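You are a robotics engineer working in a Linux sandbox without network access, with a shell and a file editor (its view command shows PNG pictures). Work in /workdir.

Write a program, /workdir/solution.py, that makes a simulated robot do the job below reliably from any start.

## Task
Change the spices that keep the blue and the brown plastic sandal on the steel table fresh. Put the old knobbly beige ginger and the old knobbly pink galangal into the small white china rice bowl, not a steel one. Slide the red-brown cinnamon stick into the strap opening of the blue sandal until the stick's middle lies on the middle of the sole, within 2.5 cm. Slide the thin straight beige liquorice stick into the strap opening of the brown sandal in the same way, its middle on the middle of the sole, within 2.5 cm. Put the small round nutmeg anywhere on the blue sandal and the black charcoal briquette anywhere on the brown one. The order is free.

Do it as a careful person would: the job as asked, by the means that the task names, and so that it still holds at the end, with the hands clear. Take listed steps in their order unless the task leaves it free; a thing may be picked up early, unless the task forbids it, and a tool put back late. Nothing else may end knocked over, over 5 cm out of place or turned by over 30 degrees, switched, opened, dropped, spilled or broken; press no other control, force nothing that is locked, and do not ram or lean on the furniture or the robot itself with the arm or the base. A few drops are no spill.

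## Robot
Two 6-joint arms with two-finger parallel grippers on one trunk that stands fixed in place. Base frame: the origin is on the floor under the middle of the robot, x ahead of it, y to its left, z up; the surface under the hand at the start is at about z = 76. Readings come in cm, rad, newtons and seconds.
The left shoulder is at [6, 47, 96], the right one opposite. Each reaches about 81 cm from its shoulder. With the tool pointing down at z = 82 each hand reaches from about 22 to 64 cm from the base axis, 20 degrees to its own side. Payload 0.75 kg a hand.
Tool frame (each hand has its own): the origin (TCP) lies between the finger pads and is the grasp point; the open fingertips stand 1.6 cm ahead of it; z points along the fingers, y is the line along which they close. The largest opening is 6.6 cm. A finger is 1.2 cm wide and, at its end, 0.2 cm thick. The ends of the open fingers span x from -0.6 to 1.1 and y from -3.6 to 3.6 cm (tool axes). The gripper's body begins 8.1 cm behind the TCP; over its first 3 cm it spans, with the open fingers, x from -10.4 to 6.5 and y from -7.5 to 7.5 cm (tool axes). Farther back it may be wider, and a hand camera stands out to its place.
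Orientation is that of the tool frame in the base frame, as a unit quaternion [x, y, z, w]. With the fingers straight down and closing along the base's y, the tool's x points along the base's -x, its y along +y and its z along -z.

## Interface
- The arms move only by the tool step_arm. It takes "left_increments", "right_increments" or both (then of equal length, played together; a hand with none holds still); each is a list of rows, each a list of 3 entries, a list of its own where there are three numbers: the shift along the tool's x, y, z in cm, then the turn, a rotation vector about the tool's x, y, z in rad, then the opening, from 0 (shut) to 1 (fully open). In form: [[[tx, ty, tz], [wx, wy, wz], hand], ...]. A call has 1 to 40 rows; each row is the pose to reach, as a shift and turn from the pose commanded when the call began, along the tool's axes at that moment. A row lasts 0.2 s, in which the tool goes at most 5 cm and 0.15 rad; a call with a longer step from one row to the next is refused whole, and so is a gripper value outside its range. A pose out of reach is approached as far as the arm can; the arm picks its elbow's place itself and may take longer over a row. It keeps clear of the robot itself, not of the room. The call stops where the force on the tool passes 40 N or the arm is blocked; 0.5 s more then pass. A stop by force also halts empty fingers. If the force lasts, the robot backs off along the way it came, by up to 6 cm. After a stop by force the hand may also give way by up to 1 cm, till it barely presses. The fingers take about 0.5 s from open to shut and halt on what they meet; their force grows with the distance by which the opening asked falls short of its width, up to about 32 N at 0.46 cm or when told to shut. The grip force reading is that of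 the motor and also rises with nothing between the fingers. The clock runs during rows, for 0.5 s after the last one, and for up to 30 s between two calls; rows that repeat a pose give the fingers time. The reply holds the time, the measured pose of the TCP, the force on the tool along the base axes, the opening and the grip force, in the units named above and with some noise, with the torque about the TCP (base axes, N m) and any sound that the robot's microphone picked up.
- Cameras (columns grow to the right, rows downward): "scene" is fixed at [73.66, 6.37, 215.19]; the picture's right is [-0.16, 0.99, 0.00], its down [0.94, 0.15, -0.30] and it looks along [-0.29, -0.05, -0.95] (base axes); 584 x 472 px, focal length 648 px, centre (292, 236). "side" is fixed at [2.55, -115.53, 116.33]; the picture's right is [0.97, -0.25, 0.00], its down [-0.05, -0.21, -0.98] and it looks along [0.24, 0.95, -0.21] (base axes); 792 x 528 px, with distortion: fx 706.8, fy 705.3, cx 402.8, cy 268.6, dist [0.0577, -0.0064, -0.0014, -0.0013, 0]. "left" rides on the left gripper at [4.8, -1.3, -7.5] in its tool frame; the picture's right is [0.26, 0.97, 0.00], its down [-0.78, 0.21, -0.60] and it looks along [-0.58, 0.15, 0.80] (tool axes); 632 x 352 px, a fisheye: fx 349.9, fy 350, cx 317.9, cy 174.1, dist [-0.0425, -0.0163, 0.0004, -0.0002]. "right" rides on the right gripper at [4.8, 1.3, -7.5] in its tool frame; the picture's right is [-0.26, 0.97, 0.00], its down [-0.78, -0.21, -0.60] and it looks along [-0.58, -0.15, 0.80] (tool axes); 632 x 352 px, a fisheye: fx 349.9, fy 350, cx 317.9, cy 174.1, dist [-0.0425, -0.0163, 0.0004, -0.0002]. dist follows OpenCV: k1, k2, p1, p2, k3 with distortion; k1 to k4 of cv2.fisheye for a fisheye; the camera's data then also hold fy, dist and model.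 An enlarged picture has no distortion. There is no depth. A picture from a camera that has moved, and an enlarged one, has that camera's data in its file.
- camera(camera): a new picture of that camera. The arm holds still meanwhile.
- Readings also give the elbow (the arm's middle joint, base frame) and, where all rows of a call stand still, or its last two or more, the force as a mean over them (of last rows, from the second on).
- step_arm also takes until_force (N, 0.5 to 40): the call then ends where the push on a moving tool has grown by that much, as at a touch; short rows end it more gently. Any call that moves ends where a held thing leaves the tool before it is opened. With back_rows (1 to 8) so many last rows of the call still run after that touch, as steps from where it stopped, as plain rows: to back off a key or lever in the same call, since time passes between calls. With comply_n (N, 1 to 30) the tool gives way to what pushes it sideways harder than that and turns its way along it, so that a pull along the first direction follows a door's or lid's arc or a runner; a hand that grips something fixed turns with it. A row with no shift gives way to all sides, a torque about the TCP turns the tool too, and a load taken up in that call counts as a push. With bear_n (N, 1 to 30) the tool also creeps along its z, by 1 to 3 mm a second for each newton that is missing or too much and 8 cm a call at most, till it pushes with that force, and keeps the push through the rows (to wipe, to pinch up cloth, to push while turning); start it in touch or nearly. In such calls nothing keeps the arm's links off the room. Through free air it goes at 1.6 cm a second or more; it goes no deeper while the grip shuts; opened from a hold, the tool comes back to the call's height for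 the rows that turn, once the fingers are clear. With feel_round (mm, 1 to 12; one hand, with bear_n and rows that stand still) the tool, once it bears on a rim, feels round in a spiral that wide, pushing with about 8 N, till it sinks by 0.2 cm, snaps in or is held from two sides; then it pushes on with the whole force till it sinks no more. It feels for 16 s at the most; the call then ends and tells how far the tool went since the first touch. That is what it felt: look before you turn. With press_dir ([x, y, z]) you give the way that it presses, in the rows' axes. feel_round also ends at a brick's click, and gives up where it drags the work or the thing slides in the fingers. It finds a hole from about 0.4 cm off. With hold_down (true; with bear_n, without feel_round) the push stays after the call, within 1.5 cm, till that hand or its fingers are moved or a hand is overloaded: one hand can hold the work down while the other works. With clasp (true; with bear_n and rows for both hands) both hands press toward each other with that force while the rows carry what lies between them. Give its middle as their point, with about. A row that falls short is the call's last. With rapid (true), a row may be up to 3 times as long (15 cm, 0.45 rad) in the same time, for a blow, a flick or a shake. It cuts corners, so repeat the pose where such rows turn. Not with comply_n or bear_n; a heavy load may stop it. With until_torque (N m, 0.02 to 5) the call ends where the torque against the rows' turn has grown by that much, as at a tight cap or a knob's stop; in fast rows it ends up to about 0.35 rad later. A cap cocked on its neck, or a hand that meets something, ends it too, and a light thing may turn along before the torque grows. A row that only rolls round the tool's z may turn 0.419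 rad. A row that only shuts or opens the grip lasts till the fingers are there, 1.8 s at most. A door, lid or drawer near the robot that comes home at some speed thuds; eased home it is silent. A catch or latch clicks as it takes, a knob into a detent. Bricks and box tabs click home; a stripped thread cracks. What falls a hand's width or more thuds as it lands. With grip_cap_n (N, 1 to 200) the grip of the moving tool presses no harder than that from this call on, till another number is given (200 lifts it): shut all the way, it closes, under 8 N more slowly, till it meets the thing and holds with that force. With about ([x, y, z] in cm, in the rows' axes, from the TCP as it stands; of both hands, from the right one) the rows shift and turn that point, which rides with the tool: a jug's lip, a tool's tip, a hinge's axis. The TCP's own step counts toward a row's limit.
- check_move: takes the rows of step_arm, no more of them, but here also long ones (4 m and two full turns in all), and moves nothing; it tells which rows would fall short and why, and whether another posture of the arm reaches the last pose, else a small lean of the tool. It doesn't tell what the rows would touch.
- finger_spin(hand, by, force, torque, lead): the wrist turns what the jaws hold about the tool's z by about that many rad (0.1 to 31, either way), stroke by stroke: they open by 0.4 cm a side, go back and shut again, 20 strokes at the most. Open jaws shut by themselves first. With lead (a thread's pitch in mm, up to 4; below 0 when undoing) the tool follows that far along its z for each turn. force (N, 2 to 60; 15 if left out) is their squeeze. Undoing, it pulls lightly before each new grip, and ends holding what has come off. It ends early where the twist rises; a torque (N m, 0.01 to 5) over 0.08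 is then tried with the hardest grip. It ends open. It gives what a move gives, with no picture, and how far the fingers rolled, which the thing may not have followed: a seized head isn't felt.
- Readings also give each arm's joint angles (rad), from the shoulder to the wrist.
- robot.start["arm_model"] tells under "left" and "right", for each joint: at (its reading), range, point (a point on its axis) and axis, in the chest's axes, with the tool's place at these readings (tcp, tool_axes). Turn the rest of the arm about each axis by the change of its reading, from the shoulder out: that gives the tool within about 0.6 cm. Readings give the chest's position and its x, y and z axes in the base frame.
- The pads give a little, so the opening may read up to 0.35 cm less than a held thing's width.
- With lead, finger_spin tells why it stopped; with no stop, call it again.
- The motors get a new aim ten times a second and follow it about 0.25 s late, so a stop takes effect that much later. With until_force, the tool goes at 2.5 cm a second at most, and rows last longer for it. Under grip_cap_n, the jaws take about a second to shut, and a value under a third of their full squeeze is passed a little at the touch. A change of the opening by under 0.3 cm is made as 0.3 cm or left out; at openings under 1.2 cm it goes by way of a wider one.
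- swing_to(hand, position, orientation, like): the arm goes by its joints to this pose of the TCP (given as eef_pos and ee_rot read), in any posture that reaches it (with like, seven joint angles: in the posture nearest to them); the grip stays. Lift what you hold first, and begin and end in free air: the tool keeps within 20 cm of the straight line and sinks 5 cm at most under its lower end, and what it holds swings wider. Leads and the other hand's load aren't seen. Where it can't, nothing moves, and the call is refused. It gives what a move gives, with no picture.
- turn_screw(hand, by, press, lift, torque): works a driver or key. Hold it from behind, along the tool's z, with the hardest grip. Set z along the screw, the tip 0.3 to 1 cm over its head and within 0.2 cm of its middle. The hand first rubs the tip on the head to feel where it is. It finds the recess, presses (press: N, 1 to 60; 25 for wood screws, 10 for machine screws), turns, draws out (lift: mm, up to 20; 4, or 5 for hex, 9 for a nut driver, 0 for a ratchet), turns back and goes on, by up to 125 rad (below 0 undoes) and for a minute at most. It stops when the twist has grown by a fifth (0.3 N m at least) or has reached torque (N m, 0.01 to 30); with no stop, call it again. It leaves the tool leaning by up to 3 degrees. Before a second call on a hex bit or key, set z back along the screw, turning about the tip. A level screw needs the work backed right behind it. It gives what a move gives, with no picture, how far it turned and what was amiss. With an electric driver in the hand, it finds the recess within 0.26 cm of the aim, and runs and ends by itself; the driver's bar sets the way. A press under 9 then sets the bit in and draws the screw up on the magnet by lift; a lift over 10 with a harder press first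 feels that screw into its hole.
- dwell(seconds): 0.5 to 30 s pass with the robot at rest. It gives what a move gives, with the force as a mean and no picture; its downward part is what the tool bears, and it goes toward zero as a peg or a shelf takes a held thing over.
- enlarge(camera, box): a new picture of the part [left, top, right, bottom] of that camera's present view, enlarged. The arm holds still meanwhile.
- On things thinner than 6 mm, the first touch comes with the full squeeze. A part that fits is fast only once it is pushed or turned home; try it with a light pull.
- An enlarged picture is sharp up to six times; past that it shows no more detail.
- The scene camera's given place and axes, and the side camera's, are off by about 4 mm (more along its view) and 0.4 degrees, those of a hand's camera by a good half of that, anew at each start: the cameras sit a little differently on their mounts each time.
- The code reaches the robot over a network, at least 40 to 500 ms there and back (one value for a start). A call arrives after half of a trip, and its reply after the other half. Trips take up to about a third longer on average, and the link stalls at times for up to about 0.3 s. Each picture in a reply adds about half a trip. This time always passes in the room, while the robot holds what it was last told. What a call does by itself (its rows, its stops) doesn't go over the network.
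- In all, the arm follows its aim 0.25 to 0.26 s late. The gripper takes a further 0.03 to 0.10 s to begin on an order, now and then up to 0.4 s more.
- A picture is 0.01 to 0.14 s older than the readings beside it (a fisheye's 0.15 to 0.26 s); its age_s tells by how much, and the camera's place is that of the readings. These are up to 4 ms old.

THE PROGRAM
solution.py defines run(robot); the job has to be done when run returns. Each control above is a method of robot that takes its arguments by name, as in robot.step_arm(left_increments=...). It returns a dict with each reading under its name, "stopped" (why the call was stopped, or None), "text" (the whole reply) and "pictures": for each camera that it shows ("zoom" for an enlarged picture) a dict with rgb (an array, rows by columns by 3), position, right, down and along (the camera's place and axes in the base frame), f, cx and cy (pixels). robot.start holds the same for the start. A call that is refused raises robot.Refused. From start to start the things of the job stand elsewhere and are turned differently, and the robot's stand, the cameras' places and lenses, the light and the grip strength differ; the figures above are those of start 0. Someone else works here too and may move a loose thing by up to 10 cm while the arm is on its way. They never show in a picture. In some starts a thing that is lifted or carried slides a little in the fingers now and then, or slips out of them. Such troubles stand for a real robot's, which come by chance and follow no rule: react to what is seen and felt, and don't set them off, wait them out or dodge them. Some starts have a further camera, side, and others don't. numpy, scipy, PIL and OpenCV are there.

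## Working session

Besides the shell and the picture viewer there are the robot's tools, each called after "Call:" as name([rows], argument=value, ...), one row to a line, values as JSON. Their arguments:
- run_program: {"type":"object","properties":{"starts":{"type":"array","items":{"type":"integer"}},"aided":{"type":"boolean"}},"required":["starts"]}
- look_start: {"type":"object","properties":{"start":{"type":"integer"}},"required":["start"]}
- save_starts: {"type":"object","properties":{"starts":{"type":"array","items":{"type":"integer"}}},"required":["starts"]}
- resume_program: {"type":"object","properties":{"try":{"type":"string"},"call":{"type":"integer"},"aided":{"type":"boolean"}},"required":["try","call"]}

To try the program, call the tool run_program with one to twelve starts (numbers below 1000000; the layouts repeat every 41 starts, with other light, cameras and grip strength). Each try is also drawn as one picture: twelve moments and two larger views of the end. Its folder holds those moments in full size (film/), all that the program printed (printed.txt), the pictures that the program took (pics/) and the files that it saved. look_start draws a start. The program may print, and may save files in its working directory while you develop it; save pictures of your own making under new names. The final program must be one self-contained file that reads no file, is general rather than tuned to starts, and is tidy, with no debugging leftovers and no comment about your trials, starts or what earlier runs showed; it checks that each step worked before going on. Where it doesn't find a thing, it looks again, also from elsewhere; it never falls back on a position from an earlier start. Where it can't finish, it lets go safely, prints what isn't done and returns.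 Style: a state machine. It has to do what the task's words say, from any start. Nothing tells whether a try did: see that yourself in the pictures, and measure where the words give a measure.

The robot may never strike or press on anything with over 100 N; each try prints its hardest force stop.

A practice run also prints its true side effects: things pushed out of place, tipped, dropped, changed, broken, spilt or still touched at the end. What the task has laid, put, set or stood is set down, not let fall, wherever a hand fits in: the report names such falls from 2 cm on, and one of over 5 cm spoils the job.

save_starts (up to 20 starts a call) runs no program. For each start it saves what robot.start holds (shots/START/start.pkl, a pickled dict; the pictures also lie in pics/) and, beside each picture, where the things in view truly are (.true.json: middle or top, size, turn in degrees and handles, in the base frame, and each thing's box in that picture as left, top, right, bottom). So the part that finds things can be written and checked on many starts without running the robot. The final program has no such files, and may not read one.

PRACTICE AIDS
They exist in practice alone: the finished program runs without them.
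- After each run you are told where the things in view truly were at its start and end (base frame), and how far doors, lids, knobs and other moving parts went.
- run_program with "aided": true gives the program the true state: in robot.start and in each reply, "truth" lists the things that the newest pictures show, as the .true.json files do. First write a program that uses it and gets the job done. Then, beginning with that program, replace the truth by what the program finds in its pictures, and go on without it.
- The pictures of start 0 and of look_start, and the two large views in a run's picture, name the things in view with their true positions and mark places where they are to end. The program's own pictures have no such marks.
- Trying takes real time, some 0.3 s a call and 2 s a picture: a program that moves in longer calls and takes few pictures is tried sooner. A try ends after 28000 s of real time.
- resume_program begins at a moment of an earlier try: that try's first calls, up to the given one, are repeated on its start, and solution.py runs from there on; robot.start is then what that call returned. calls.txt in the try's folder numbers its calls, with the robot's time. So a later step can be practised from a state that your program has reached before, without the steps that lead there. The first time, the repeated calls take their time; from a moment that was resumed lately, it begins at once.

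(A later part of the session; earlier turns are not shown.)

```bash
cd /workdir; cat src/p3*.py
```

```text
# ------------------------------------------------------------------------------------------------
# Grasps and places
# ------------------------------------------------------------------------------------------------

class Batch:
    """A dataclass of arrays with one row for each candidate."""

    def take(self, index):
        return replace(self, **{k: v[index] for k, v in vars(self).items() if isinstance(v, np.ndarray)})


@dataclass
class Grasps(Batch):
    """Tool poses in the frame of the thing as it lies in the hand.

    On the table that frame is the thing's own, turned by `spin`; the shutting fingers turn it further
    by `skew` about `anchor`.  `way_out` leads from the grasp to where the hand hovers."""
    spin: np.ndarray
    skew: np.ndarray
    anchor: np.ndarray
    pos: np.ndarray
    rot: np.ndarray
    way_out: np.ndarray
    opening: np.ndarray
    cost: np.ndarray

    def route(self, thing):
        """TCP points (..., 3, 3) and tool axes from the grasp on this thing out to the hover."""
        heading = turn(2, thing.yaw + self.spin + self.skew)
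        pos = thing.centre + apply(turn(2, thing.yaw + self.spin), self.anchor) + apply(heading, self.pos - self.anchor)
        points = pos[..., None, :] + apply(heading[..., None, :, :], self.way_out)
        return points, np.broadcast_to((heading @ self.rot)[..., None, :, :], points.shape + (3,))

    def load(self, thing):
        """The thing's spheres in the tool frame, for a single grasp."""
        balls = thing.balls()
        return np.column_stack([(balls[:, :3] - self.pos) @ self.rot, balls[:, 3]])


@dataclass
class Places(Batch):
    """Poses in which a thing may be let go: its middle, its axes and the height of what bears it.

    A stick comes in along `slide`, from where its nose is still clear of the strap.  To let the hand
    lean less or more, its nose may be raised by the angles `nose_up` at the slide's end and start."""
    pos: np.ndarray
    rot: np.ndarray
    cost: np.ndarray
    floor: float
    slide: np.ndarray = None
    nose_up: np.ndarray = None

    def moved(self, before, after):
        """A single place, carried along with its goal from one pose to another."""
        rot = turn(2, wrap(after.yaw - before.yaw))
        pos = np.append(after.xy, 0) + rot @ (self.pos - np.append(before.xy, 0))
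        return replace(self, pos=pos, rot=rot @ self.rot, slide=None if self.slide is None else rot @ self.slide)

    def expected(self, thing, others):
        """The thing as it should lie after being let go at a single place."""
        yaw = np.arctan2(self.rot[1, 0], self.rot[0, 0])
        thing = replace(thing, x=self.pos[0], y=self.pos[1], yaw=yaw, sure=False, faint=False)
        return replace(thing, floor=floor_under(thing, others))

    def route(self, thing, grasp):
        """TCP points and tool axes from the place out to the hover, for a single grasp."""
        pos, rot = self.held(thing, grasp, 0 if self.slide is None else self.nose_up[..., 0])
        if self.slide is None:
            lift = 2.5 if thing.name in ROOTS else 0.8 if thing.name in STICKS else 1.5
            points = pos[..., None, :] + way_out(rot, lift)
            return points, np.broadcast_to(rot[..., None, :, :], points.shape + (3,))
        start, start_rot = self.held(thing, grasp, self.nose_up[..., 1])
        start = start - self.slide
        return (np.stack([pos, pos + 0.6 * UP, start + 0.8 * UP, start + 4.5 * UP], -2),
                np.stack([rot, rot, start_rot, start_rot], -3))

    def held(self, thing, grasp, nose_up):
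        """The tool's pose with the thing at its place, tipped about the grip, neither sinking into the floor."""
        across = np.cross(self.rot[..., 0], UP)
        tipped = Rotation.from_rotvec(across * np.asarray(nose_up)[..., None]).as_matrix() @ self.rot
        pos = self.pos + apply(self.rot, grasp.anchor) + apply(tipped, grasp.pos - grasp.anchor)
        rot = tipped @ grasp.rot
        dip = thing.shape.length / 2 * np.abs(np.sin(nose_up)) + grasp.anchor[0] * np.sin(nose_up)
        sunk = self.floor + tip_depth(rot, release_opening(thing)) - 0.25 - pos[..., 2]
        return pos + np.maximum(sunk, dip)[..., None] * UP, rot


@dataclass
class Shoves(Batch):
    """Tool poses, in a sandal's frame, with the fingers a gap before the edge of the strap on which they will push."""
    pos: np.ndarray
    rot: np.ndarray
    opening: np.ndarray
    gap: np.ndarray
    cost: np.ndarray

    def route(self, sandal):
        """TCP points and tool axes from before the strap out to the hover."""
        heading = turn(2, sandal.yaw)
        rot = heading @ self.rot
        points = (np.append(sandal.xy, SOLE) + apply(heading, self.pos))[..., None, :] + way_out(rot, 1.5)
        return points, np.broadcast_to(rot[..., None, :, :], points.shape + (3,))


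def way_out(rot, lift, level=0.0):
    """Offsets of the TCP: none, up by lift, then back along the tool (or level, as that goes to 1)."""
    back = -rot[..., 2] * (1 - np.multiply.outer(level, 0.8 * UP))
    up = np.broadcast_to(np.multiply.outer(lift, UP), back.shape)
    return np.stack([0 * up, up, up + 4.5 * back / norm(back)[..., None]], -2)


def tip_depth(rot, opening):
    """How far the lowest corner of the finger tips lies under the TCP."""
    down = -rot[..., 2, :]
    return (down[..., 0] * FINGER_MIDDLE + 0.6 * np.abs(down[..., 0]) + down[..., 2] * FINGER_TIP
            + (opening / 2 + 0.2) * np.abs(down[..., 1]))


def release_opening(thing):
    return min(thing.shape.width + (2.2 if thing.name in ROOTS else 1.5), FULL_OPENING)


def sample(wide, count, *ranges):
    """Values for some parameters, each given as (usual values, widest range or list of values)."""
    if not wide:
        return combinations(*[usual for usual, _ in ranges])
    rng = np.random.default_rng(1)
    return np.array([rng.choice(span, count) if isinstance(span, list) else rng.uniform(*span, count)
                     for _, span in ranges], float)


def grasps_for(thing, wide):
    """The usual grasps of a thing, or a wide choice for tight spots."""
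    s, rad, count = thing.shape, np.radians, 40000
    none, half_turns = ((0,), [0]), ((0, 180), [0, 180])
    any_turn, openings = (range(0, 360, 15), (0, 360)), (s.openings, (s.openings[1] - 0.4, FULL_OPENING))
    if thing.name in STICKS:
        end = -s.length / 2
        ranges = (half_turns, none, half_turns, (range(-50, 51, 10), list(range(-50, 51, 4))), ((0, -8, 8), [0, -8, 8]),
                  (s.openings, list(s.openings)), ((end + 1.3,), [end + 1.3, end + 1.0]), none)
        depth, gap, least_bite, count = 1.25, 0.0, 0.18, 3000
    elif thing.upright:
        ranges = (any_turn, none, none, (range(-70, 71, 10), (-88, 88)), ((0,), (-12, 12)),
                  openings, none, ((2.6,), (0, 3)))
        depth, gap, least_bite = 0.3, 0.0, -np.inf
    elif thing.name == "nutmeg":
        ranges = (any_turn, none, none, (range(-40, 41, 10), (-55, 55)), ((0, -8, 8), (-15, 15)),
                  (s.openings, (3.2, 4.8)), none, none)
        depth, gap, least_bite = 0.7, 0.1, 0.3
    else:
        ranges = (half_turns, ((0, -12, 12, -24, 24), (-48, 48)), none, (range(-60, 61, 10), (-72, 72)),
                  ((0, -8, 8), (-18, 18)), openings, ((0,), (1.2 - s.length / 2, s.length / 2 - 1.2)), none)
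        depth, gap, least_bite = 0.7, 0.15, 0.3
    spin, skew, flip, pitch, roll, opening, along, height, low = sample(wide, count, *ranges, ((0,), [0, 0, 1]))
    spin, skew, flip, pitch, roll = rad([spin, skew, flip, pitch, roll])
    anchor = np.stack([along, 0 * along, height], 1)
    rot = turn(0, roll) @ turn(1, pitch) @ FINGERS_DOWN @ turn(2, flip)
    pos = anchor - apply(rot, (FINGER_MIDDLE, 0, depth))
    sunk = gap + tip_depth(rot, opening) - pos[:, 2] - s.height / 2
    pos += ((sunk if thing.name in STICKS else np.maximum(sunk, 0)) / np.cos(roll))[:, None] * turn(0, roll)[..., 2]
    flat = turn(0, -roll)
    bite = tip_depth(flat @ rot, 0 * opening) - apply(flat, pos)[:, 2]
    pads = np.array([(FINGER_MIDDLE + side * (0.6 + 0.36 * back), y, FINGER_TIP - back)
                     for side in (-1, 0, 1) for y in (-0.5, 0.5) for back in (0, 1, 2, 3)])
    pads = pads * np.stack([np.ones_like(opening), opening, np.ones_like(opening)], 1)[:, None]
    pads = anchor[:, None] + apply(turn(2, skew)[:, None], (pos - anchor)[:, None] + apply(rot[:, None], pads))
    balls = thing.balls()
    play = segment_distance(np.moveaxis(pads, -1, 0), balls[0, :3], balls[-1, :3]).min(1) - balls[0, 3]
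    cost = 1.2 * pitch ** 2 + 20 * roll ** 2 + 4 * skew ** 2 + 0.3 * (flip > 0) + 0.3 * low
    cost += 2.5 * np.maximum(min(1.4, (s.openings[0] - 2 * balls[0, 3]) / 2) - play, 0) ** 2
    cost += 0.6 * np.maximum(s.openings[0] - opening, 0) / (s.openings[0] - s.openings[1])
    if thing.name in STICKS:
        cost += 2 * (1.3 - s.length / 2 - along)
    elif thing.upright:
        cost += 0.5 * np.abs(wrap(spin, np.pi / 3)) + 0.3 * np.abs(height - 2.6)
    else:
        cost += 0.5 * along ** 2 + 0.5 * wrap(spin, np.pi) ** 2
    grasps = Grasps(spin, skew, anchor, pos, rot, way_out(rot, 1.5 - low, low), opening, cost)
    return grasps.take((bite >= least_bite) & (play > 0.25))


def places_for(thing, things, wide):
    """The poses that put a thing where the task wants it."""
    s, goal, rad = thing.shape, things[GOAL[thing.name]], np.radians
    if thing.name in ROOTS:
        yaw, roll, pitch = rad(combinations(range(0, 360, 15), (0, -20, 20), (0, -15, 15)))
        others = [things[n] for n in ROOTS if n != thing.name and n in things and in_bowl(things[n], goal)]
        height = TABLE + (4.7 if others else 3.0) + 2.5 * np.abs(pitch)
        pos = np.column_stack([np.tile(goal.xy, (len(yaw), 1)), height])
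        return Places(pos, turn(2, yaw) @ turn(0, roll) @ turn(1, pitch), 3 * roll ** 2 + 10 * pitch ** 2, TABLE)
    if thing.name in STICKS:
        along, yaw, roll, last, first, gap = sample(
            wide, 8000, ((0, -0.6), (-1.3, 0)), ((0, -10, 10), (-24, 24)), (range(-36, 37, 12), (-56, 56)),
            ((0,), (-2, 13)), ((0,), (-20, 11)), ((1.6,), (0.7, 1.6)))
        yaw, roll, last, first = rad([yaw, roll, last, first])
        pos = np.append(goal.xy, SOLE + s.height / 2) + along[:, None] * goal.axis
        rot, cost = turn(2, goal.yaw + yaw) @ turn(0, roll), 1.6 * along ** 2 + 14 * yaw ** 2 + 4 * roll ** 2
        if is_threaded(thing, goal):
            return Places(pos, rot, cost, SOLE)
        slide = (along + s.length / 2 - STRAP_FROM + gap)[:, None] * goal.axis
        cost += 14 * last ** 2 + np.where(first > 0, 20, 8) * first ** 2 + (1.6 - gap) ** 2
        return Places(pos, rot, cost, SOLE, slide, np.column_stack([last, first]))
    spots = [(-8.4, 0, 0), (-7.4, 0, 0.4), (-9.4, 0, 1.0), (9.8, 0, 2.0 if thing.name == "charcoal" else 1.0)]
    if thing.name == "nutmeg":
        spots += [(-6.2, 0, 0.6), (-4, 2.2, 1.5), (-4, -2.2, 1.5)]
    spots = [(*spot, rad(a)) for spot in spots for a in range(0, 360, 5 if wide else 15)]
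    along, across, cost, yaw = np.array(spots).T
    pos = np.array([(*goal.to_world(a, b), SOLE + s.height / 2) for a, b in zip(along, across)])
    return Places(pos, turn(2, yaw), cost, SOLE)


def shoves_for(way):
    """The poses from which a sandal is slid so far toward its toe.  Open fingers side by side keep it straight."""
    sign, (edge, top) = np.sign(way), (STRAP_FROM, STRAP_HEIGHT) if way > 0 else (STRAP_TO, 0.8 * STRAP_HEIGHT)
    spin, pitch, opening, height, gap = combinations(range(0, 360, 10), range(-56, 57, 4), (1.3, 4.0), (1.0, 1.7, 2.3),
                                                     (1.1, 1.8, 2.5))
    rot = turn(2, np.radians(spin)) @ turn(1, np.radians(pitch)) @ FINGERS_DOWN
    back = (top - height - tip_depth(rot, opening)) / -rot[:, 2, 2]  # how far behind the TCP the edge meets the fingers
    girth = (1.1 + 0.36 * back) * np.abs(rot[:, 0, 0]) + (opening / 2 + 0.9 + 0.35 * back) * np.abs(rot[:, 0, 1])
    pos = np.outer(edge - sign * (girth + gap), (1, 0, 0)) + top * UP + back[:, None] * rot[..., 2]
    cost = 6 * np.maximum(-sign * rot[:, 0, 2], 0) ** 2 + 1.5 * (opening < 2) + 0.5 * height ** 2
    return Shoves(pos - FINGER_MIDDLE * rot[..., 0], rot, opening, gap, cost).take((opening < 2) | (spin % 180 == 0))


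def shoved(things, sandal, way):
    """All things as they should lie once a sandal, with what is on it, has slid so far toward its toe."""
    dx, dy, _ = way * sandal.axis
    return {name: replace(t, x=t.x + dx, y=t.y + dy, sure=False) if name == sandal.name or bearer_of(t, [sandal]) else t
            for name, t in things.items()}


def in_bowl(thing, bowl):
    return bowl is not None and thing.name in ROOTS and norm(thing.xy - bowl.xy) < 3.6


def is_threaded(thing, sandal):
    """Whether a thing is a stick that lies on the sole with one end under the strap."""
    if thing.name not in STICKS:
        return False
    along, across = sandal.to_local(thing.xy)
    half = thing.shape.length / 2 * abs(thing.axis @ sandal.axis)
    return abs(across) < 3.5 and along - half < STRAP_FROM < along + half


def bearer_of(thing, things):
    """The bowl or the sandal on which a small thing lies, or None."""
    for other in things if thing.name in GOAL else ():
        if other.name == "bowl" and in_bowl(thing, other) or other.name in SANDALS and sole_gap(other, *thing.xy) < 0:
            return other
    return None


def floor_under(thing, things):
    """The height of what bears a thing at this spot: the bowl, a sole or the table."""
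    bearer = bearer_of(thing, things)
    return TABLE if bearer is None else TABLE + 1.3 if bearer.name == "bowl" else SOLE


@dataclass
class Plan:
    """One carry: which arm takes the thing how, and where it lets go; or one shove of a sandal."""
    arm: Arm
    grasp: Grasps | Shoves
    place: Places
    cost: float
    is_stop: bool = False  # the place is on the table, on the way to the goal
    is_nudge: bool = False  # the thing is under the strap and is only slid further
    picked_at: int = 0  # the grasp's entry in the hand's trail
    way: float = 0.0  # how far a sandal is shoved toward its toe


class Planner:
    """Chooses arm, grasp and place for a thing, with a stop on the table where one carry will not do."""

    STOP_COST, EASY = 4.0, 3.5

    def __init__(self, arms, spaces, things, failed=()):
        self.arms, self.spaces, self.things, self.failed = arms, spaces, things, failed
        self.front = next(iter(spaces.values())).table_edge + EDGE_MARGIN

    def reluctance(self, arm, thing, rots):
        """A cost for grasps like those that have failed on the thing where it lies."""
        return sum(2.5 * np.exp(-((rots - rot) ** 2).sum((1, 2)) / 0.5) for name, xy, rot in self.failed
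                   if name == arm.name and norm(xy - thing.xy) < 3)

    def route_cost(self, arm, route, opening, floor, cost, limit, load=None, loaded_from=0):
        """Adds the cost of each route to `cost`; infinite where out of reach, not free or over the limit."""
        q, ok = arm.solve(*route)
        cost = cost + arm.strain(q).max(1) + 0.4 * np.maximum(self.front - 3 - route[0][:, -1, 0], 0)
        alive = np.flatnonzero(ok.all(1) & (np.abs(np.diff(q, axis=1)).max((1, 2)) < 0.7) & (cost < limit))
        room, opening = np.full(len(q), np.inf), np.broadcast_to(opening, len(q))
        for i in range(q.shape[1]):
            if len(alive):
                room[alive] = np.minimum(room[alive], self.spaces[arm.name].clearance(
                    arm, q[alive, i], opening[alive], load if i >= loaded_from else None, floor))
                alive = alive[room[alive] > 0]
        out = np.full(len(q), np.inf)
        out[alive] = cost[alive] + 1.6 * np.maximum(1.8 - room[alive], 0) ** 2
        return out

    def best_place(self, arm, thing, grasp, places, limit=np.inf):
        """Cost and pose of the best of these places for one grasp."""
        places = places.take(places.cost < limit)
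        if not len(places.cost):
            return np.inf, None
        route = places.route(thing, grasp)
        tilt = 0.5 * (1 + route[1][:, 0, 2, 2])
        loaded_from = 2 if thing.name in ROOTS else 3 if thing.name in STICKS and places.floor == SOLE else 0
        cost = self.route_cost(arm, route, release_opening(thing), places.floor, places.cost + tilt, limit,
                               grasp.load(thing), loaded_from)
        index = int(np.argmin(cost))
        return cost[index], places.take(index)

    def direct(self, thing, places, wide, limit=np.inf):
        """The cheapest single carry under the limit, or None."""
        best, grasps = None, grasps_for(thing, wide)
        for arm in self.arms:
            if norm(places.pos[:, :2] - arm.shoulder[:2]).min() > arm.upper + arm.fore + arm.hand:
                continue
            route = grasps.route(thing)
            costs = self.route_cost(arm, route, grasps.opening, thing.floor,
                                    grasps.cost + self.reluctance(arm, thing, route[1][:, 0]), limit)
            tried = []
            for index in np.argsort(costs):
                grasp = grasps.take(index)
                if costs[index] >= limit or len(tried) > 80:
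                    break
                key = np.append(grasp.rot[2], 0.1 * grasp.anchor)
                if any(norm(key - other) < 0.025 for other in tried):
                    continue
                tried.append(key)
                cost, place = self.best_place(arm, thing, grasp, places, limit - costs[index])
                if costs[index] + cost < limit:
                    limit = costs[index] + cost
                    best = Plan(arm, grasp, place, limit)
        return best

    def to_goal(self, thing, limit=np.inf):
        best = self.direct(thing, places_for(thing, self.things, False), False, limit)
        if best is None or best.cost > self.EASY:
            best = self.direct(thing, places_for(thing, self.things, True), True,
                               best.cost if best else limit) or best
        return best

    def free_spots(self, thing):
        """Points of bare table, the roomiest and those nearest to both shoulders first."""
        x, y = combinations(np.arange(self.front - 1, 56, 1.5), np.arange(-30, 31, 1.5))
        points = np.column_stack([x, y, np.full(len(x), TABLE + 1.5)])
        room = np.min([np.minimum(s.distance(points), s.sole_distance(points)) for s in self.spaces.values()], 0)
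        far = np.max([norm(points - arm.shoulder) for arm in self.arms], 0)
        cost = np.where(room > 4.0, np.maximum(7 - room, 0) ** 2 + 0.5 * np.maximum(far - 58, 0), np.inf)
        spots = []
        for index in np.argsort(cost):
            if np.isfinite(cost[index]) and all(norm(points[index, :2] - s) > 5 for s in spots):
                spots.append(points[index, :2])
        return [s for s in spots if norm(s - thing.xy) > 3][:4]

    def stops(self, thing):
        """Places on the table, each costed with the carry from there to the goal."""
        rows = []
        for spot in self.free_spots(thing):
            for yaw in np.radians((0, 45, 90, 135) if thing.shape.length > 5 else (0,)):
                stop = replace(thing, x=spot[0], y=spot[1], yaw=yaw, floor=TABLE)
                onward = self.direct(stop, places_for(stop, self.things, False), False)
                if onward is None and yaw == 0:
                    onward = self.to_goal(stop)
                if onward:
                    turns = np.radians(np.arange(0, 360, 180 if thing.shape.length > 5 else 15))
                    rows += [(*stop.centre, yaw + t, onward.cost + self.STOP_COST) for t in turns]
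        rows = np.array(rows).reshape(-1, 5)
        return Places(rows[:, :3], turn(2, rows[:, 3]), rows[:, 4], TABLE)

    def has_room_to_slide(self, sandal, way):
        """Whether the sandal's leading end stays on bare table."""
        end = HALF_SOLE[HALF_SOLE[:, 0] * np.sign(way) > 10.5]
        x, y = np.transpose([sandal.to_world(along + step, side * across) for along, across in end
                             for side in (-1, 0, 1) for step in np.linspace(np.sign(way), way, 8)])
        points = np.column_stack([x, y, np.full(len(x), TABLE + 0.5)])
        return all(space.distance(points).min() > 0 and x.min() > space.table_edge + 1
                   and all(sole_gap(s, x, y).min() > 0 for s in space.sandals if s.name != sandal.name)
                   for space in self.spaces.values())

    def shove(self, sandal, way, later):
        """The best plan to slide a sandal so far toward its toe, or None; `later` are planners for its way."""
        shoves, plans = shoves_for(way), []
        for arm in self.arms if self.has_room_to_slide(sandal, way) else ():
            cost = shoves.cost + self.reluctance(arm, sandal, shoves.route(sandal)[1][:, 0])
            for planner in (self, *later):
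                route = shoves.route(planner.things[sandal.name])
                cost = planner.route_cost(arm, route, shoves.opening, SOLE, cost, np.inf)
            if np.isfinite(cost.min()):
                plans.append(Plan(arm, shoves.take(np.argmin(cost)), None, cost.min(), way=way))
        return min(plans, key=lambda plan: plan.cost, default=None)

    def plan(self, thing):
        best = self.to_goal(thing)
        if is_threaded(thing, self.things[GOAL[thing.name]]):
            return best and replace(best, is_nudge=True)
        if best is None or best.cost > self.STOP_COST + 1:
            stops = self.stops(thing)
            for wide in (False, True):
                if len(stops.cost) and (best is None or best.cost > self.STOP_COST + wide * self.EASY):
                    first = self.direct(thing, stops, wide, best.cost if best else np.inf)
                    best = replace(first, is_stop=True) if first else best
        return best
```

Call:
run_program(starts=[36], aided=true)

```text
start 36: the program ran to its end; ended at 574 s after 225 calls; force stops 15, the hardest at 40 N; side effects: none; picture: runs/028_start36/film.png
truly, at the start (base frame, cm): ginger piece middle [49.8, -8.7, 78.8], turned 176.0 degrees; green-flowered rice bowl middle [31.8, 23.9, 78.8], turned -153.0 degrees; galangal piece middle [64.8, 9.0, 78.9], turned 0.0 degrees; cinnamon piece middle [34.6, -16.2, 76.5], turned -180.0 degrees; plastic sandal middle [57.0, -9.1, 79.0], turned -4.0 degrees; liquorice piece middle [35.9, 10.4, 76.5], turned 180.0 degrees; plastic sandal middle [57.5, 8.6, 79.0], turned -180.0 degrees; nutmeg middle [36.1, -11.1, 76.9], turned -141.0 degrees; charcoal briquette middle [57.9, 21.7, 80.5], turned 35.0 degrees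; ice shaver spiked plate middle [58.4, -29.0, 106.5], turned to 0.0 degrees (shut 0.0, open 360.0); sugar cane press wheel middle [61.4, 30.0, 103.4], turned to 0.0 degrees (shut 0.0, open 360.0); ice shaver clamp middle [58.4, -29.0, 119.4], slid to 0.0 (shut 0.0, open 8.5); green-flowered soup bowl middle [56.9, -29.0, 81.1], turned 90.0 degrees; sugar cane press upper roller middle [61.4, 43.0, 105.5], turned to 0.0 degrees (shut 0.0, open 360.0); ice shaver wheel middle [58.4, -42.4, 116.0], turned to 0.0 degrees (shut 0.0, open 360.0); sugar cane press lower roller middle [61.4, 43.0, 96.8], turned to -0.0 degrees (shut 0.0, open 360.0)
truly, at the end (base frame, cm): ginger piece middle [32.2, 25.6, 79.2], turned -38.0 degrees; green-flowered rice bowl middle [31.8, 23.9, 78.8], turned -153.0 degrees; galangal piece middle [31.3, 23.4, 77.8], turned 110.0 degrees; cinnamon piece middle [57.3, -8.7, 78.3], turned 178.0 degrees; plastic sandal middle [57.0, -9.3, 79.0], turned -3.0 degrees; liquorice piece middle [58.5, 8.7, 78.3], turned 172.0 degrees; plastic sandal middle [57.5, 8.7, 79.0], turned -179.0 degrees; nutmeg middle [49.3, -8.7, 78.7], turned 39.0 degrees; charcoal briquette middle [66.3, 8.4, 82.3], turned -24.0 degrees; glass mug middle [51.6, 43.0, 82.2], turned -180.0 degrees; ice shaver wheel middle [58.4, -42.4, 116.0], turned to 0.0 degrees (shut 0.0, open 360.0); ice shaver spiked plate middle [58.4, -29.0, 106.5], turned to 0.0 degrees (shut 0.0, open 360.0); coconut half middle [49.4, -57.0, 78.5], turned 90.0 degrees; sugar cane press wheel middle [61.4, 30.0, 103.4], turned to 0.0 degrees (shut 0.0, open 360.0); ice shaver clamp middle [58.4, -29.0, 119.4], slid to 0.0 (shut 0.0, open 8.5); green-flowered soup bowl middle [56.9, -29.0,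 81.1], turned 90.0 degrees
truly, parts that move: ice shaver spiked plate turns from 0 (shut) to 360 (open) degrees: 0 at the start, 0 to 0 on the way, 0 at the end; sugar cane press wheel turns from 0 (shut) to 360 (open) degrees: 0 at the start, 0 to 0 on the way, 0 at the end; ice shaver clamp slides from 0 (shut) to 85 (open) mm: 0 at the start, 0 to 0 on the way, 0 at the end; sugar cane press upper roller turns from 0 (shut) to 360 (open) degrees: 0 at the start, 0 to 0 on the way, 0 at the end; ice shaver wheel turns from 0 (shut) to 360 (open) degrees: 0 at the start, 0 to 0 on the way, 0 at the end; sugar cane press lower roller turns from 0 (shut) to 360 (open) degrees: -0 at the start, -0 to -0 on the way, -0 at the end
grasp interrupted: the hand does not get to its aim
all six things are in place
```

```bash
cd /workdir; cat src/p2*.py; sed -n 40,260p src/p1*.py
```

```text
# ------------------------------------------------------------------------------------------------
# Free space
# ------------------------------------------------------------------------------------------------

WHEEL_HEIGHT, WHEEL_RADIUS = TABLE + 28.5, 17.0

# Parts of the machines, in x and y from the wheel's middle or the shaver's spindle, z above the table.
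# Boxes: two corners.  Rods: two ends and a radius.  Discs: middle, axis, radius, half thickness.
PRESS = {"boxes": [((-15, 1.7, 0), (9.5, 23.7, 1.7)), ((-5.2, 4.2, 0), (5.2, 21.4, 36)),
                   ((-26.5, 8.2, 23.5), (30, 17.2, 27.3)), ((-16, 8.5, 0), (-5, 17, 11.5))],
         "rods": [((0, 0, 11.5), (0, -6.1, 11.5), 1.4), ((-5, 5, 14), (-18, 8.7, 24), 0.6),
                  ((-5, 20.5, 14), (-18, 16.7, 24), 0.6)],
         "discs": [((0, 0, 28.5), 1, 18.0, 1.1)]}
SHAVER = {"boxes": [((-12, -10.8, 0), (12, 10.8, 1.7)), ((-1.5, -13, 37), (9, 8, 44)),
                    ((-11, -70, 0), (25, -20, 32))],
          "rods": [((0, 0, 30), (0, 0, 48), 1.3), ((-3, 0, 47), (3, 0, 47), 3.0),
                   ((6.5, 9.3, 0), (6.5, 9.3, 17), 1.7), ((6.5, 9.3, 17), (6.5, 6.5, 24), 1.7),
                   ((6.5, 6.5, 24), (6.5, 6.5, 42), 1.9), ((6.5, -8, 0), (6.5, -8, 42), 3.0),
                   ((0, -13, 29), (0, -22, 29), 2.0)],
          "discs": [((-1.5, 0, 7), 2, 8.8, 2.0), ((-1.5, 0, 3.5), 2, 7.3, 1.5), ((0, 0, 19.1), 2, 5.7, 3.6),
                    ((0, 0, 30.5), 2, 4.2, 1.0), ((0, -13.4, 40), 1, 13.0, 1.3)]}
PLATFORM = ((-30, -62, -10), (18, 62, 7.5))
SHAVER_FROM_WHEEL, TABLE_EDGE_FROM_WHEEL = np.array([-3.0, -59.3]), 35.0


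def outside(*gaps):
    """Signed distance from a shape whose extent along each of its axes is passed by these gaps."""
    widest = gaps[0]
    for gap in gaps[1:]:
        widest = np.maximum(widest, gap)
    return np.sqrt(sum(np.maximum(gap, 0) ** 2 for gap in gaps)) + np.minimum(widest, 0)


def segment_distance(coords, a, b):
    a, line = np.asarray(a, float), np.subtract(b, a)
    share = np.clip(sum((c - s) * d for c, s, d in zip(coords, a, line)) / max(line @ line, 1e-9), 0, 1)
    return np.sqrt(sum((c - s - share * d) ** 2 for c, s, d in zip(coords, a, line)))


def sandal_frame(sandal, x, y):
    c, s = np.cos(sandal.yaw), np.sin(sandal.yaw)
    return c * (x - sandal.x) + s * (y - sandal.y), c * (y - sandal.y) - s * (x - sandal.x)


def sole_gap(sandal, x, y):
    """How far a point lies outside the sole's outline; below zero on the sole."""
    along, across = sandal_frame(sandal, x, y)
    return np.maximum(np.abs(along) - 12.75, np.abs(across) - np.interp(along, *HALF_SOLE[:-2].T))


class Space:
    """A grid of the distance to the nearest obstacle; table and soles are reckoned apart."""

    ORIGIN, SIZE, STEP, RANGE = np.array([4.0, -82.0, TABLE - 1]), (84, 160, 62), 0.7, 8.0

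    def __init__(self, table_edge):
        self.grid = np.full([int(s / self.STEP) for s in self.SIZE], self.RANGE, np.float32)
        self.table_edge, self.sandals = table_edge, []

    def stamp(self, low, high, distance, margin=0.0):
        first = np.maximum(((np.asarray(low) - self.RANGE - self.ORIGIN) / self.STEP).astype(int), 0)
        last = np.minimum(((np.asarray(high) + self.RANGE - self.ORIGIN) / self.STEP).astype(int) + 1,
                          self.grid.shape)
        if np.all(last > first):
            coords = np.ix_(*[(o + self.STEP * np.arange(a, b)).astype(np.float32)
                              for o, a, b in zip(self.ORIGIN, first, last)])
            part = self.grid[tuple(slice(a, b) for a, b in zip(first, last))]
            np.minimum(part, distance(*coords) - margin, out=part, casting="unsafe")

    def add_box(self, low, high, margin):
        self.stamp(low, high, lambda *c: outside(*[np.maximum(a - v, v - b) for v, a, b in zip(c, low, high)]),
                   margin)

    def add_rod(self, a, b, radius, margin=0.0):
        self.stamp(np.minimum(a, b) - radius, np.maximum(a, b) + radius,
                   lambda *c: segment_distance(c, a, b) - radius, margin)

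    def add_disc(self, centre, axis, radius, half, margin):
        def distance(*coords):
            offs = [v - c for v, c in zip(coords, centre)]
            along = offs.pop(axis)
            return outside(np.hypot(*offs) - radius, np.abs(along) - half)
        extent = np.where(np.arange(3) == axis, half, radius)
        self.stamp(centre - extent, centre + extent, distance, margin)

    def add_machine(self, parts, xy, margin=0.6):
        base = np.array([xy[0], xy[1], TABLE])
        for low, high in parts.get("boxes", ()):
            self.add_box(base + low, base + high, margin)
        for a, b, radius in parts.get("rods", ()):
            self.add_rod(base + a, base + b, radius, margin)
        for centre, axis, radius, half in parts.get("discs", ()):
            self.add_disc(base + centre, axis, radius, half, margin)

    def add_thing(self, thing):
        base = np.array([thing.x, thing.y, TABLE])
        if thing.name in SANDALS:
            def strap(x, y, z):
                along, across = sandal_frame(thing, x, y)
                arch = outside(np.abs(across) - 2.3, z - (SOLE + STRAP_HEIGHT - 2.5)) - 2.5
                return outside(arch, np.maximum(STRAP_FROM - along, along - STRAP_TO))
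            self.stamp(base - (9, 9, 0), base + (9, 9, 6), strap, 0.1)
            self.sandals.append(thing)
        elif thing.name == "bowl":
            def wall(x, y, z):
                coords = np.hypot(x - thing.x, y - thing.y), z - TABLE
                return np.min([segment_distance(coords, a, b) for a, b in zip(BOWL_WALL, BOWL_WALL[1:])], 0)
            self.stamp(base - (5.4, 5.4, 0), base + (5.4, 5.4, 5.6), wall, 0.25)
        elif thing.upright:
            self.add_disc(thing.centre, 2, 2.0, 4.5, 0.5)
        else:
            balls = thing.balls()
            reach = balls[-1, 0] * thing.axis
            self.add_rod(thing.centre - reach, thing.centre + reach, balls[0, 3], 0.1)

    def add_arm(self, arm, q):
        centres, radii = arm.balls(q[None], FULL_OPENING)
        for centre, radius in zip(centres[0], radii):
            if radius > 1:
                self.add_rod(centre, centre, radius, 2.0)
        self.add_rod(arm.shoulder, arm.frames(q)[2], 4.0, 2.0)

    def distance(self, points):
        index = np.moveaxis((points - self.ORIGIN) / self.STEP, -1, 0)
        return ndimage.map_coordinates(self.grid, index, order=1, mode="nearest")

    def sight_is_free(self, points, eyes):
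        """Whether nothing stands between these points and eyes, leaving out the points' first 3 cm."""
        rays = eyes - points
        length = norm(rays)[..., None]
        return np.all([self.distance(points + rays * np.minimum(way / length, 1)) > 0
                       for way in np.arange(3, 50, 2.5)], 0)

    def sole_distance(self, points):
        x, y, z = np.moveaxis(points, -1, 0)
        return np.min([outside(sole_gap(s, x, y), z - SOLE) for s in self.sandals]
                      + [np.full(x.shape, self.RANGE)], 0)

    def clearance(self, arm, q, opening, load=None, floor=None):
        """The least room round the arm; finger tips and load may touch what is no higher than floor."""
        points, radii = arm.balls(np.atleast_2d(q), opening, load)
        table, soles = points[..., 2] - TABLE, self.sole_distance(points)
        if floor is not None:
            low = arm.TIPS + (0 if load is None else len(load))
            table[:, :low] = self.RANGE
            if floor > TABLE + 1:
                soles[:, :low] = self.RANGE
        room = (np.minimum(self.distance(points), np.minimum(table, soles)) - radii).min(1)
        return np.minimum(room, 3 * arm.self_clearance(np.atleast_2d(q)))


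# ------------------------------------------------------------------------------------------------
# Ways through free space
# ------------------------------------------------------------------------------------------------

JOINT_SWEEP = np.array([55, 55, 40, 20, 20, 11])  # about how far the hand goes for 1 rad of each joint
EDGE_MARGIN = 7.0


def travel_height(load):
    """The TCP's height on its way, empty or with a load given by its spheres in the tool frame."""
    return TABLE + (16 if load is None else 8.5 + (load[:, 2] + load[:, 3]).max())


def joint_line(a, b, step=1.2):
    return np.linspace(a, b, int(norm((b - a) * JOINT_SWEEP) / step) + 2)


class Wayfinder:
    """Finds a way in joint space: up, across and down if that is free, else by two random trees.

    A load is kept low and well over the table, so that it stays within reach should it slip."""

    def __init__(self, space, arm, opening, load=None):
        self.arm, self.loaded = arm, load is not None
        self.room = lambda q: space.clearance(arm, q, opening, load)
        self.height = travel_height(load)
        self.front = space.table_edge + EDGE_MARGIN if self.loaded else -np.inf
        self.rng = np.random.default_rng(0)

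    def rise(self, q):
        """Joint angles that take the hand from q toward the travel height, as far as it is free."""
        pos, rot = self.arm.pose(q)
        best, best_gain = q[None], 0.0
        inward = (self.arm.shoulder - pos) * (1, 1, 0) / norm((self.arm.shoulder - pos)[:2])
        for way in (UP, UP - rot[:, 2], UP + inward, -rot[:, 2], 0.5 * UP + inward, UP - inward):
            points = pos + np.arange(13)[:, None] * way / norm(way)
            qs, ok = self.arm.solve(points, rot)
            room = self.room(qs)
            ok &= (room >= np.minimum(room[0] - 0.1, 2.5)) & (points[:, 2] <= self.height + 1)
            ok &= points[:, 0] >= min(pos[0], self.front) - 0.3
            ok[1:] &= np.abs(np.diff(qs, axis=0)).max(1) < 0.3
            ok[0] = True
            count = len(ok) if ok.all() else int(np.argmin(ok))
            gain = points[count - 1, 2] - pos[2] + 2 * (min(room[count - 1], 3) - min(room[0], 3))
            gain += 4 * (self.arm.strain(qs[0]) - self.arm.strain(qs[:count]).mean())
            if gain > best_gain + 0.5:
                best, best_gain = np.vstack([q, qs[1:count]]), gain
        return best

    def find(self, start, goal):
        """Joint angles from start to goal in small steps, or None."""
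        out, back = self.rise(start), self.rise(goal)
        for margin, leeway, rounds in ((3.0, 1.0, 150), (1.8, 3.0, 300), (0.7, 4.0, 400), (0.7, 12.0, 400)):
            middle = self.connect(out[-1], back[-1], margin, leeway, rounds)
            if middle is not None:
                corners = np.vstack([out[:-1], middle, back[-2::-1]]) if len(back) > 1 \
                    else np.vstack([out[:-1], middle])
                return np.vstack([start] + [joint_line(a, b, 0.5)[1:] for a, b in zip(corners, corners[1:])])
        return None

    def connect(self, start, goal, margin, leeway, rounds):
        """Corners of a way that keeps a margin from all obstacles and within a leeway of the travel height."""
        ends = np.array([start, goal])
        end_room = self.room(ends) - 0.15
        end_x, _, end_z = self.arm.pose(ends)[0].T
        lowest = min(end_z.min(), self.height) - min(leeway, 5)
        highest = max(end_z.max(), self.height) + 2 * leeway if self.loaded else np.inf

        def free(a, b):
            """The part of the line from a toward b that is free."""
            qs = joint_line(a, b)
            x, _, z = self.arm.pose(qs)[0].T
            away = np.maximum(norm((qs[:, None] - ends) * JOINT_SWEEP) - 2, 0)
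            ok = self.room(qs) >= np.minimum(margin, (end_room + 0.1 * away).min(1))
            ok &= (z >= lowest) & (z <= highest)
            ok &= x >= np.minimum(self.front, (end_x + 0.25 * away).min(1)) - leeway + 0.5
            return qs if ok.all() else qs[:max(int(np.argmin(ok)) - 1, 0)]

        def joined(a, b):
            part = free(a, b)
            return len(part) > 0 and np.allclose(part[-1], b)

        if joined(start, goal):
            return ends
        trees = [([start], [0]), ([goal], [0])]
        for count, aim in enumerate(self.aims(ends, leeway)[:rounds]):
            for second, (nodes, parents) in enumerate(trees[::1 if count % 2 else -1]):
                near = int(np.argmin(norm((np.array(nodes) - aim) * JOINT_SWEEP)))
                part = free(nodes[near], aim)
                if len(part) < 2:
                    break
                nodes.append(part[-1])
                parents.append(near)
                if second and np.allclose(part[-1], aim):
                    return self.shorten(self.branch(*trees[0])[::-1] + self.branch(*trees[1])[1:], joined)
                aim = part[-1]
        return None

    def aims(self, ends, leeway):
        """Joint angles, drawn at random, toward which the trees grow."""
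        low = np.maximum(ends.min(0) - (0.3, 0.7, 0.2, 0.6, 0.5, 1.0), self.arm.low)
        high = np.minimum(ends.max(0) + (0.3, 0.1, 0.8, 0.6, 0.5, 1.0), self.arm.high)
        low[2], high[2] = max(low[2], 0.9), max(high[2], 1.4)
        q = self.rng.uniform(low, high, (3000, 6))
        if not self.loaded:
            return q
        pos, rot = self.arm.pose(q)
        pos[:, 2] = self.height + leeway * self.rng.uniform(-0.3, 1.5, len(q))
        q, ok = self.arm.solve(pos, rot)
        return q[ok & (pos[:, 0] > self.front - leeway)]

    @staticmethod
    def branch(nodes, parents):
        index = [len(nodes) - 1]
        while index[-1]:
            index.append(parents[index[-1]])
        return [nodes[i] for i in index]

    def shorten(self, corners, joined):
        path = np.vstack([corners[0]] + [joint_line(a, b, 4.0)[1:] for a, b in zip(corners, corners[1:])])
        for _ in range(60):
            i, j = np.sort(self.rng.integers(len(path), size=2))
            if j > i + 1 and joined(path[i], path[j]):
                path = np.vstack([path[:i], joint_line(path[i], path[j], 4.0), path[j + 1:]])
        return path

@dataclass(frozen=True)
class Shape:
    """Size of a thing that is carried, and how the fingers treat it."""
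    length: float
    width: float
    height: float
    openings: tuple
    squeeze: float


SHAPES = {"ginger": Shape(7.1, 2.2, 2.1, (5.8, 5.0), 14),
          "galangal": Shape(6.1, 2.3, 2.3, (5.4, 4.4), 14),
          "cinnamon": Shape(8.0, 1.4, 1.0, (4.2, 3.0), 11),
          "liquorice": Shape(7.1, 1.0, 0.9, (4.0, 2.8), 11),
          "nutmeg": Shape(2.6, 2.0, 1.9, (4.8, 3.8), 11),
          "charcoal": Shape(4.0, 3.5, 9.0, (6.6, 5.8), 16)}
FALLEN_CHARCOAL = Shape(9.0, 4.0, 3.5, (6.6, 6.0), 16)


@dataclass(frozen=True)
class Thing:
    """Where a thing lies: its middle, its heading and the height of what it rests on.

    A thing that is only expected there, and was not seen there yet, is not `sure`.  One that a hand's camera found
    where the scene camera does not make it out is `faint`."""
    name: str
    x: float
    y: float
    yaw: float = 0.0
    floor: float = TABLE
    fallen: bool = False
    sure: bool = True
    faint: bool = False

    @property
    def shape(self):
        return FALLEN_CHARCOAL if self.fallen else SHAPES[self.name]

    @property
    def upright(self):
        return self.name == "charcoal" and not self.fallen

    @property
    def xy(self):
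        return np.array([self.x, self.y])

    @property
    def centre(self):
        return np.array([self.x, self.y, self.floor + self.shape.height / 2])

    @property
    def axis(self):
        return np.array([np.cos(self.yaw), np.sin(self.yaw), 0.0])

    def to_local(self, xy):
        """Along and across this thing, from its middle."""
        return (np.asarray(xy)[..., :2] - self.xy) @ turn(2, self.yaw)[:2, :2]

    def to_world(self, along, across=0.0):
        return self.xy + turn(2, self.yaw)[:2, :2] @ (along, across)

    def balls(self):
        """Spheres (x, y, z, radius) about the middle that fill the thing."""
        s = self.shape
        if self.upright:
            return np.array([(0, 0, z, 2.0) for z in np.linspace(-2.6, 2.6, 4)])
        radius = s.width / 2
        reach = s.length / 2 - radius
        return np.array([(x, 0, 0, radius) for x in np.linspace(-reach, reach, 5)])


# ------------------------------------------------------------------------------------------------
# Geometry and the arms
# ------------------------------------------------------------------------------------------------

UP = np.array([0.0, 0.0, 1.0])
FINGERS_DOWN = np.diag([-1.0, 1.0, -1.0])
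FULL_OPENING = 6.6
FINGER_TIP, FINGER_MIDDLE = 1.6, 0.25  # the tips' z and the pads' x in the tool frame
JOINTS = [0, 1, 3, 4, 5, 6]


def turn(axis, angle):
    """Rotation matrices about x, y or z for an angle or an array of them."""
    angle = np.asarray(angle, float)
    i, j = (axis + 1) % 3, (axis + 2) % 3
    out = np.zeros(angle.shape + (3, 3))
    out[..., axis, axis] = 1
    out[..., i, i] = out[..., j, j] = np.cos(angle)
    out[..., j, i] = np.sin(angle)
    out[..., i, j] = -np.sin(angle)
    return out


def apply(rot, vec):
    return (rot @ np.asarray(vec, float)[..., None])[..., 0]


def rotvec(rot):
    return Rotation.from_matrix(rot).as_rotvec()


def norm(vec):
    return np.linalg.norm(vec, axis=-1)


def wrap(angle, period=2 * np.pi):
    return (angle + period / 2) % period - period / 2


def combinations(*choices):
    """One array for each list of choices; together they run through all combinations."""
    return np.array(list(itertools.product(*choices)), float).T


def finger_balls():
    """Spheres of one finger, with y counted from its pad; the first six are its tip."""
    levels = [(1.35, 0.6, 0.25), (0.55, 0.9, 0.35), (-0.6, 1.35, 0.55), (-2.0, 1.85, 0.8),
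              (-3.5, 2.4, 1.1), (-5.0, 3.0, 1.4), (-6.8, 2.4, 1.6)]
    return np.array([(FINGER_MIDDLE * (z > -3) + side * (half - r), r, z, r)
                     for z, half, r in levels for side in (-1, 1)])


class Arm:
    """Kinematics of one arm and the spheres that stand for it in collision checks."""

    FINGER = finger_balls()
    TIPS = 12
    LINKS = [(0.0, 4.0), (0.12, 3.7), (0.24, 3.7), (0.36, 3.6), (0.5, 3.0), (0.66, 3.0), (0.82, 3.2),
             (1.0, 4.2)]  # from the wrist to the elbow: share of the way, radius

    def __init__(self, name, start):
        model = start["arm_model"][name]
        points = np.array(model["point"])[JOINTS] + start["chest position"]
        axes = np.array(model["axis"])[JOINTS]
        self.name = name
        self.sign = np.sign(axes[0, 2])
        self.shoulder = points[1]
        self.upper, self.fore = norm(points[2] - points[1]), norm(points[4] - points[2])
        self.hand = norm(np.array(model["tcp"]) + start["chest position"] - points[4])
        self.kink = np.arccos((points[2, 2] - points[1, 2]) / self.upper) - model["at"][1]
        if (points[2] - points[1])[:2] @ (points[4] - points[1])[:2] < 0:
            self.kink = -self.kink - 2 * model["at"][1]
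        self.low, self.high = np.array(model["range"])[JOINTS].T + np.array([[0.03], [-0.03]])
        self.low[2], self.low[4] = self.kink + 0.3, 0.25  # neither stretched nor a straight wrist
        body = [(x, y, -8.7, 2.0) for x in (-1.6, 1.6) for y in np.linspace(-6, 6, 6)]
        body += [(5.5, 1.4 * self.sign, -8.4, 1.4), (0, 0, -11.5, 3.2), (0, 0, -15.3, 3.7),
                 (-5, 0, -12, 2.1), (-8.6, 0.7, -11.3, 2.7), (-8.6, -0.7, -11.3, 2.7)]
        self.body = np.array(body)

    def frames(self, q):
        """TCP, tool axes, elbow and wrist for joint angles (..., 6)."""
        q = np.asarray(q, float)
        waist = turn(2, self.sign * q[..., 0])
        elbow = self.shoulder + self.upper * (waist @ turn(1, q[..., 1] + self.kink))[..., 2]
        rot = waist @ turn(1, q[..., 1] + q[..., 2])
        wrist = elbow + self.fore * rot[..., 2]
        rot = rot @ turn(2, self.sign * q[..., 3]) @ turn(1, q[..., 4]) @ turn(2, self.sign * q[..., 5])
        return wrist + self.hand * rot[..., 2], rot, elbow, wrist

    def pose(self, q):
        return self.frames(q)[:2]

    def solve(self, pos, rot):
        """Joint angles for tool poses, elbow up, and whether they lie in the working range."""
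        w = pos - self.hand * rot[..., 2] - self.shoulder
        out = np.hypot(w[..., 0], w[..., 1])
        cosine = (out ** 2 + w[..., 2] ** 2 - self.upper ** 2 - self.fore ** 2) / (2 * self.upper * self.fore)
        bend = np.arccos(np.clip(cosine, -1, 1))
        lean = np.arctan2(out, w[..., 2]) - np.arctan2(self.fore * np.sin(bend),
                                                       self.upper + self.fore * np.cos(bend))
        waist = np.arctan2(w[..., 1], w[..., 0])
        m = np.swapaxes(turn(2, waist) @ turn(1, lean + bend), -1, -2) @ rot
        q = np.stack([self.sign * waist, lean - self.kink, bend + self.kink,
                      self.sign * np.arctan2(m[..., 1, 2], m[..., 0, 2]),
                      np.arccos(np.clip(m[..., 2, 2], -1, 1)),
                      self.sign * np.arctan2(m[..., 2, 1], -m[..., 2, 0])], -1)
        return q, np.all((q >= self.low) & (q <= self.high), -1)

    def strain(self, q):
        """A cost that grows near full stretch, a straight wrist and the joints' stops."""
        room = np.minimum(q - self.low, self.high - q)
        return np.maximum(0, 1 - room / (0.2, 0.12, 0.38, 0.6, 0.4, 0.35)) ** 2 @ (1, 1, 4, 1, 1, 1)

    def balls(self, q, opening, load=None):
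        """Centres (n, k, 3) and radii: finger tips, load, rest of the hand, arm."""
        pos, rot, elbow, wrist = self.frames(q)
        fingers = np.repeat(self.FINGER, 2, 0)
        sides = np.resize([1.0, -1.0], len(fingers))
        parts = [fingers[:self.TIPS], np.zeros((0, 4)) if load is None else load, fingers[self.TIPS:], self.body]
        balls = np.concatenate(parts)
        side = np.concatenate([sides[:self.TIPS], np.zeros(len(parts[1])), sides[self.TIPS:],
                               np.zeros(len(self.body))])
        local = np.repeat(balls[None, :, :3], len(pos), 0)
        moved = side != 0
        local[:, moved, 1] = side[moved] * (balls[moved, 1] + np.reshape(opening, (-1, 1)) / 2)
        share, radius = np.array(self.LINKS).T
        fore = wrist[:, None] + share[:, None] * (elbow - wrist)[:, None]
        upper = elbow[:, None] + np.array([[0.2], [0.4]]) * (self.shoulder - elbow)[:, None]
        centres = np.concatenate([pos[:, None] + local @ np.swapaxes(rot, 1, 2), fore, upper], 1)
        return centres, np.concatenate([balls[:, 3], radius, (4.0, 4.0)])

    def self_clearance(self, q):
        """Distance of the hand's camera mount from the forearm."""
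        pos, rot, elbow, wrist = self.frames(q)
        mount = pos + apply(rot, self.body[-1, :3] * (1, 0, 1)) - wrist
        line = (elbow - wrist) / self.fore
        along = np.clip((mount * line).sum(-1), 0, self.fore)
        return norm(mount - along[..., None] * line) - 6.5
```

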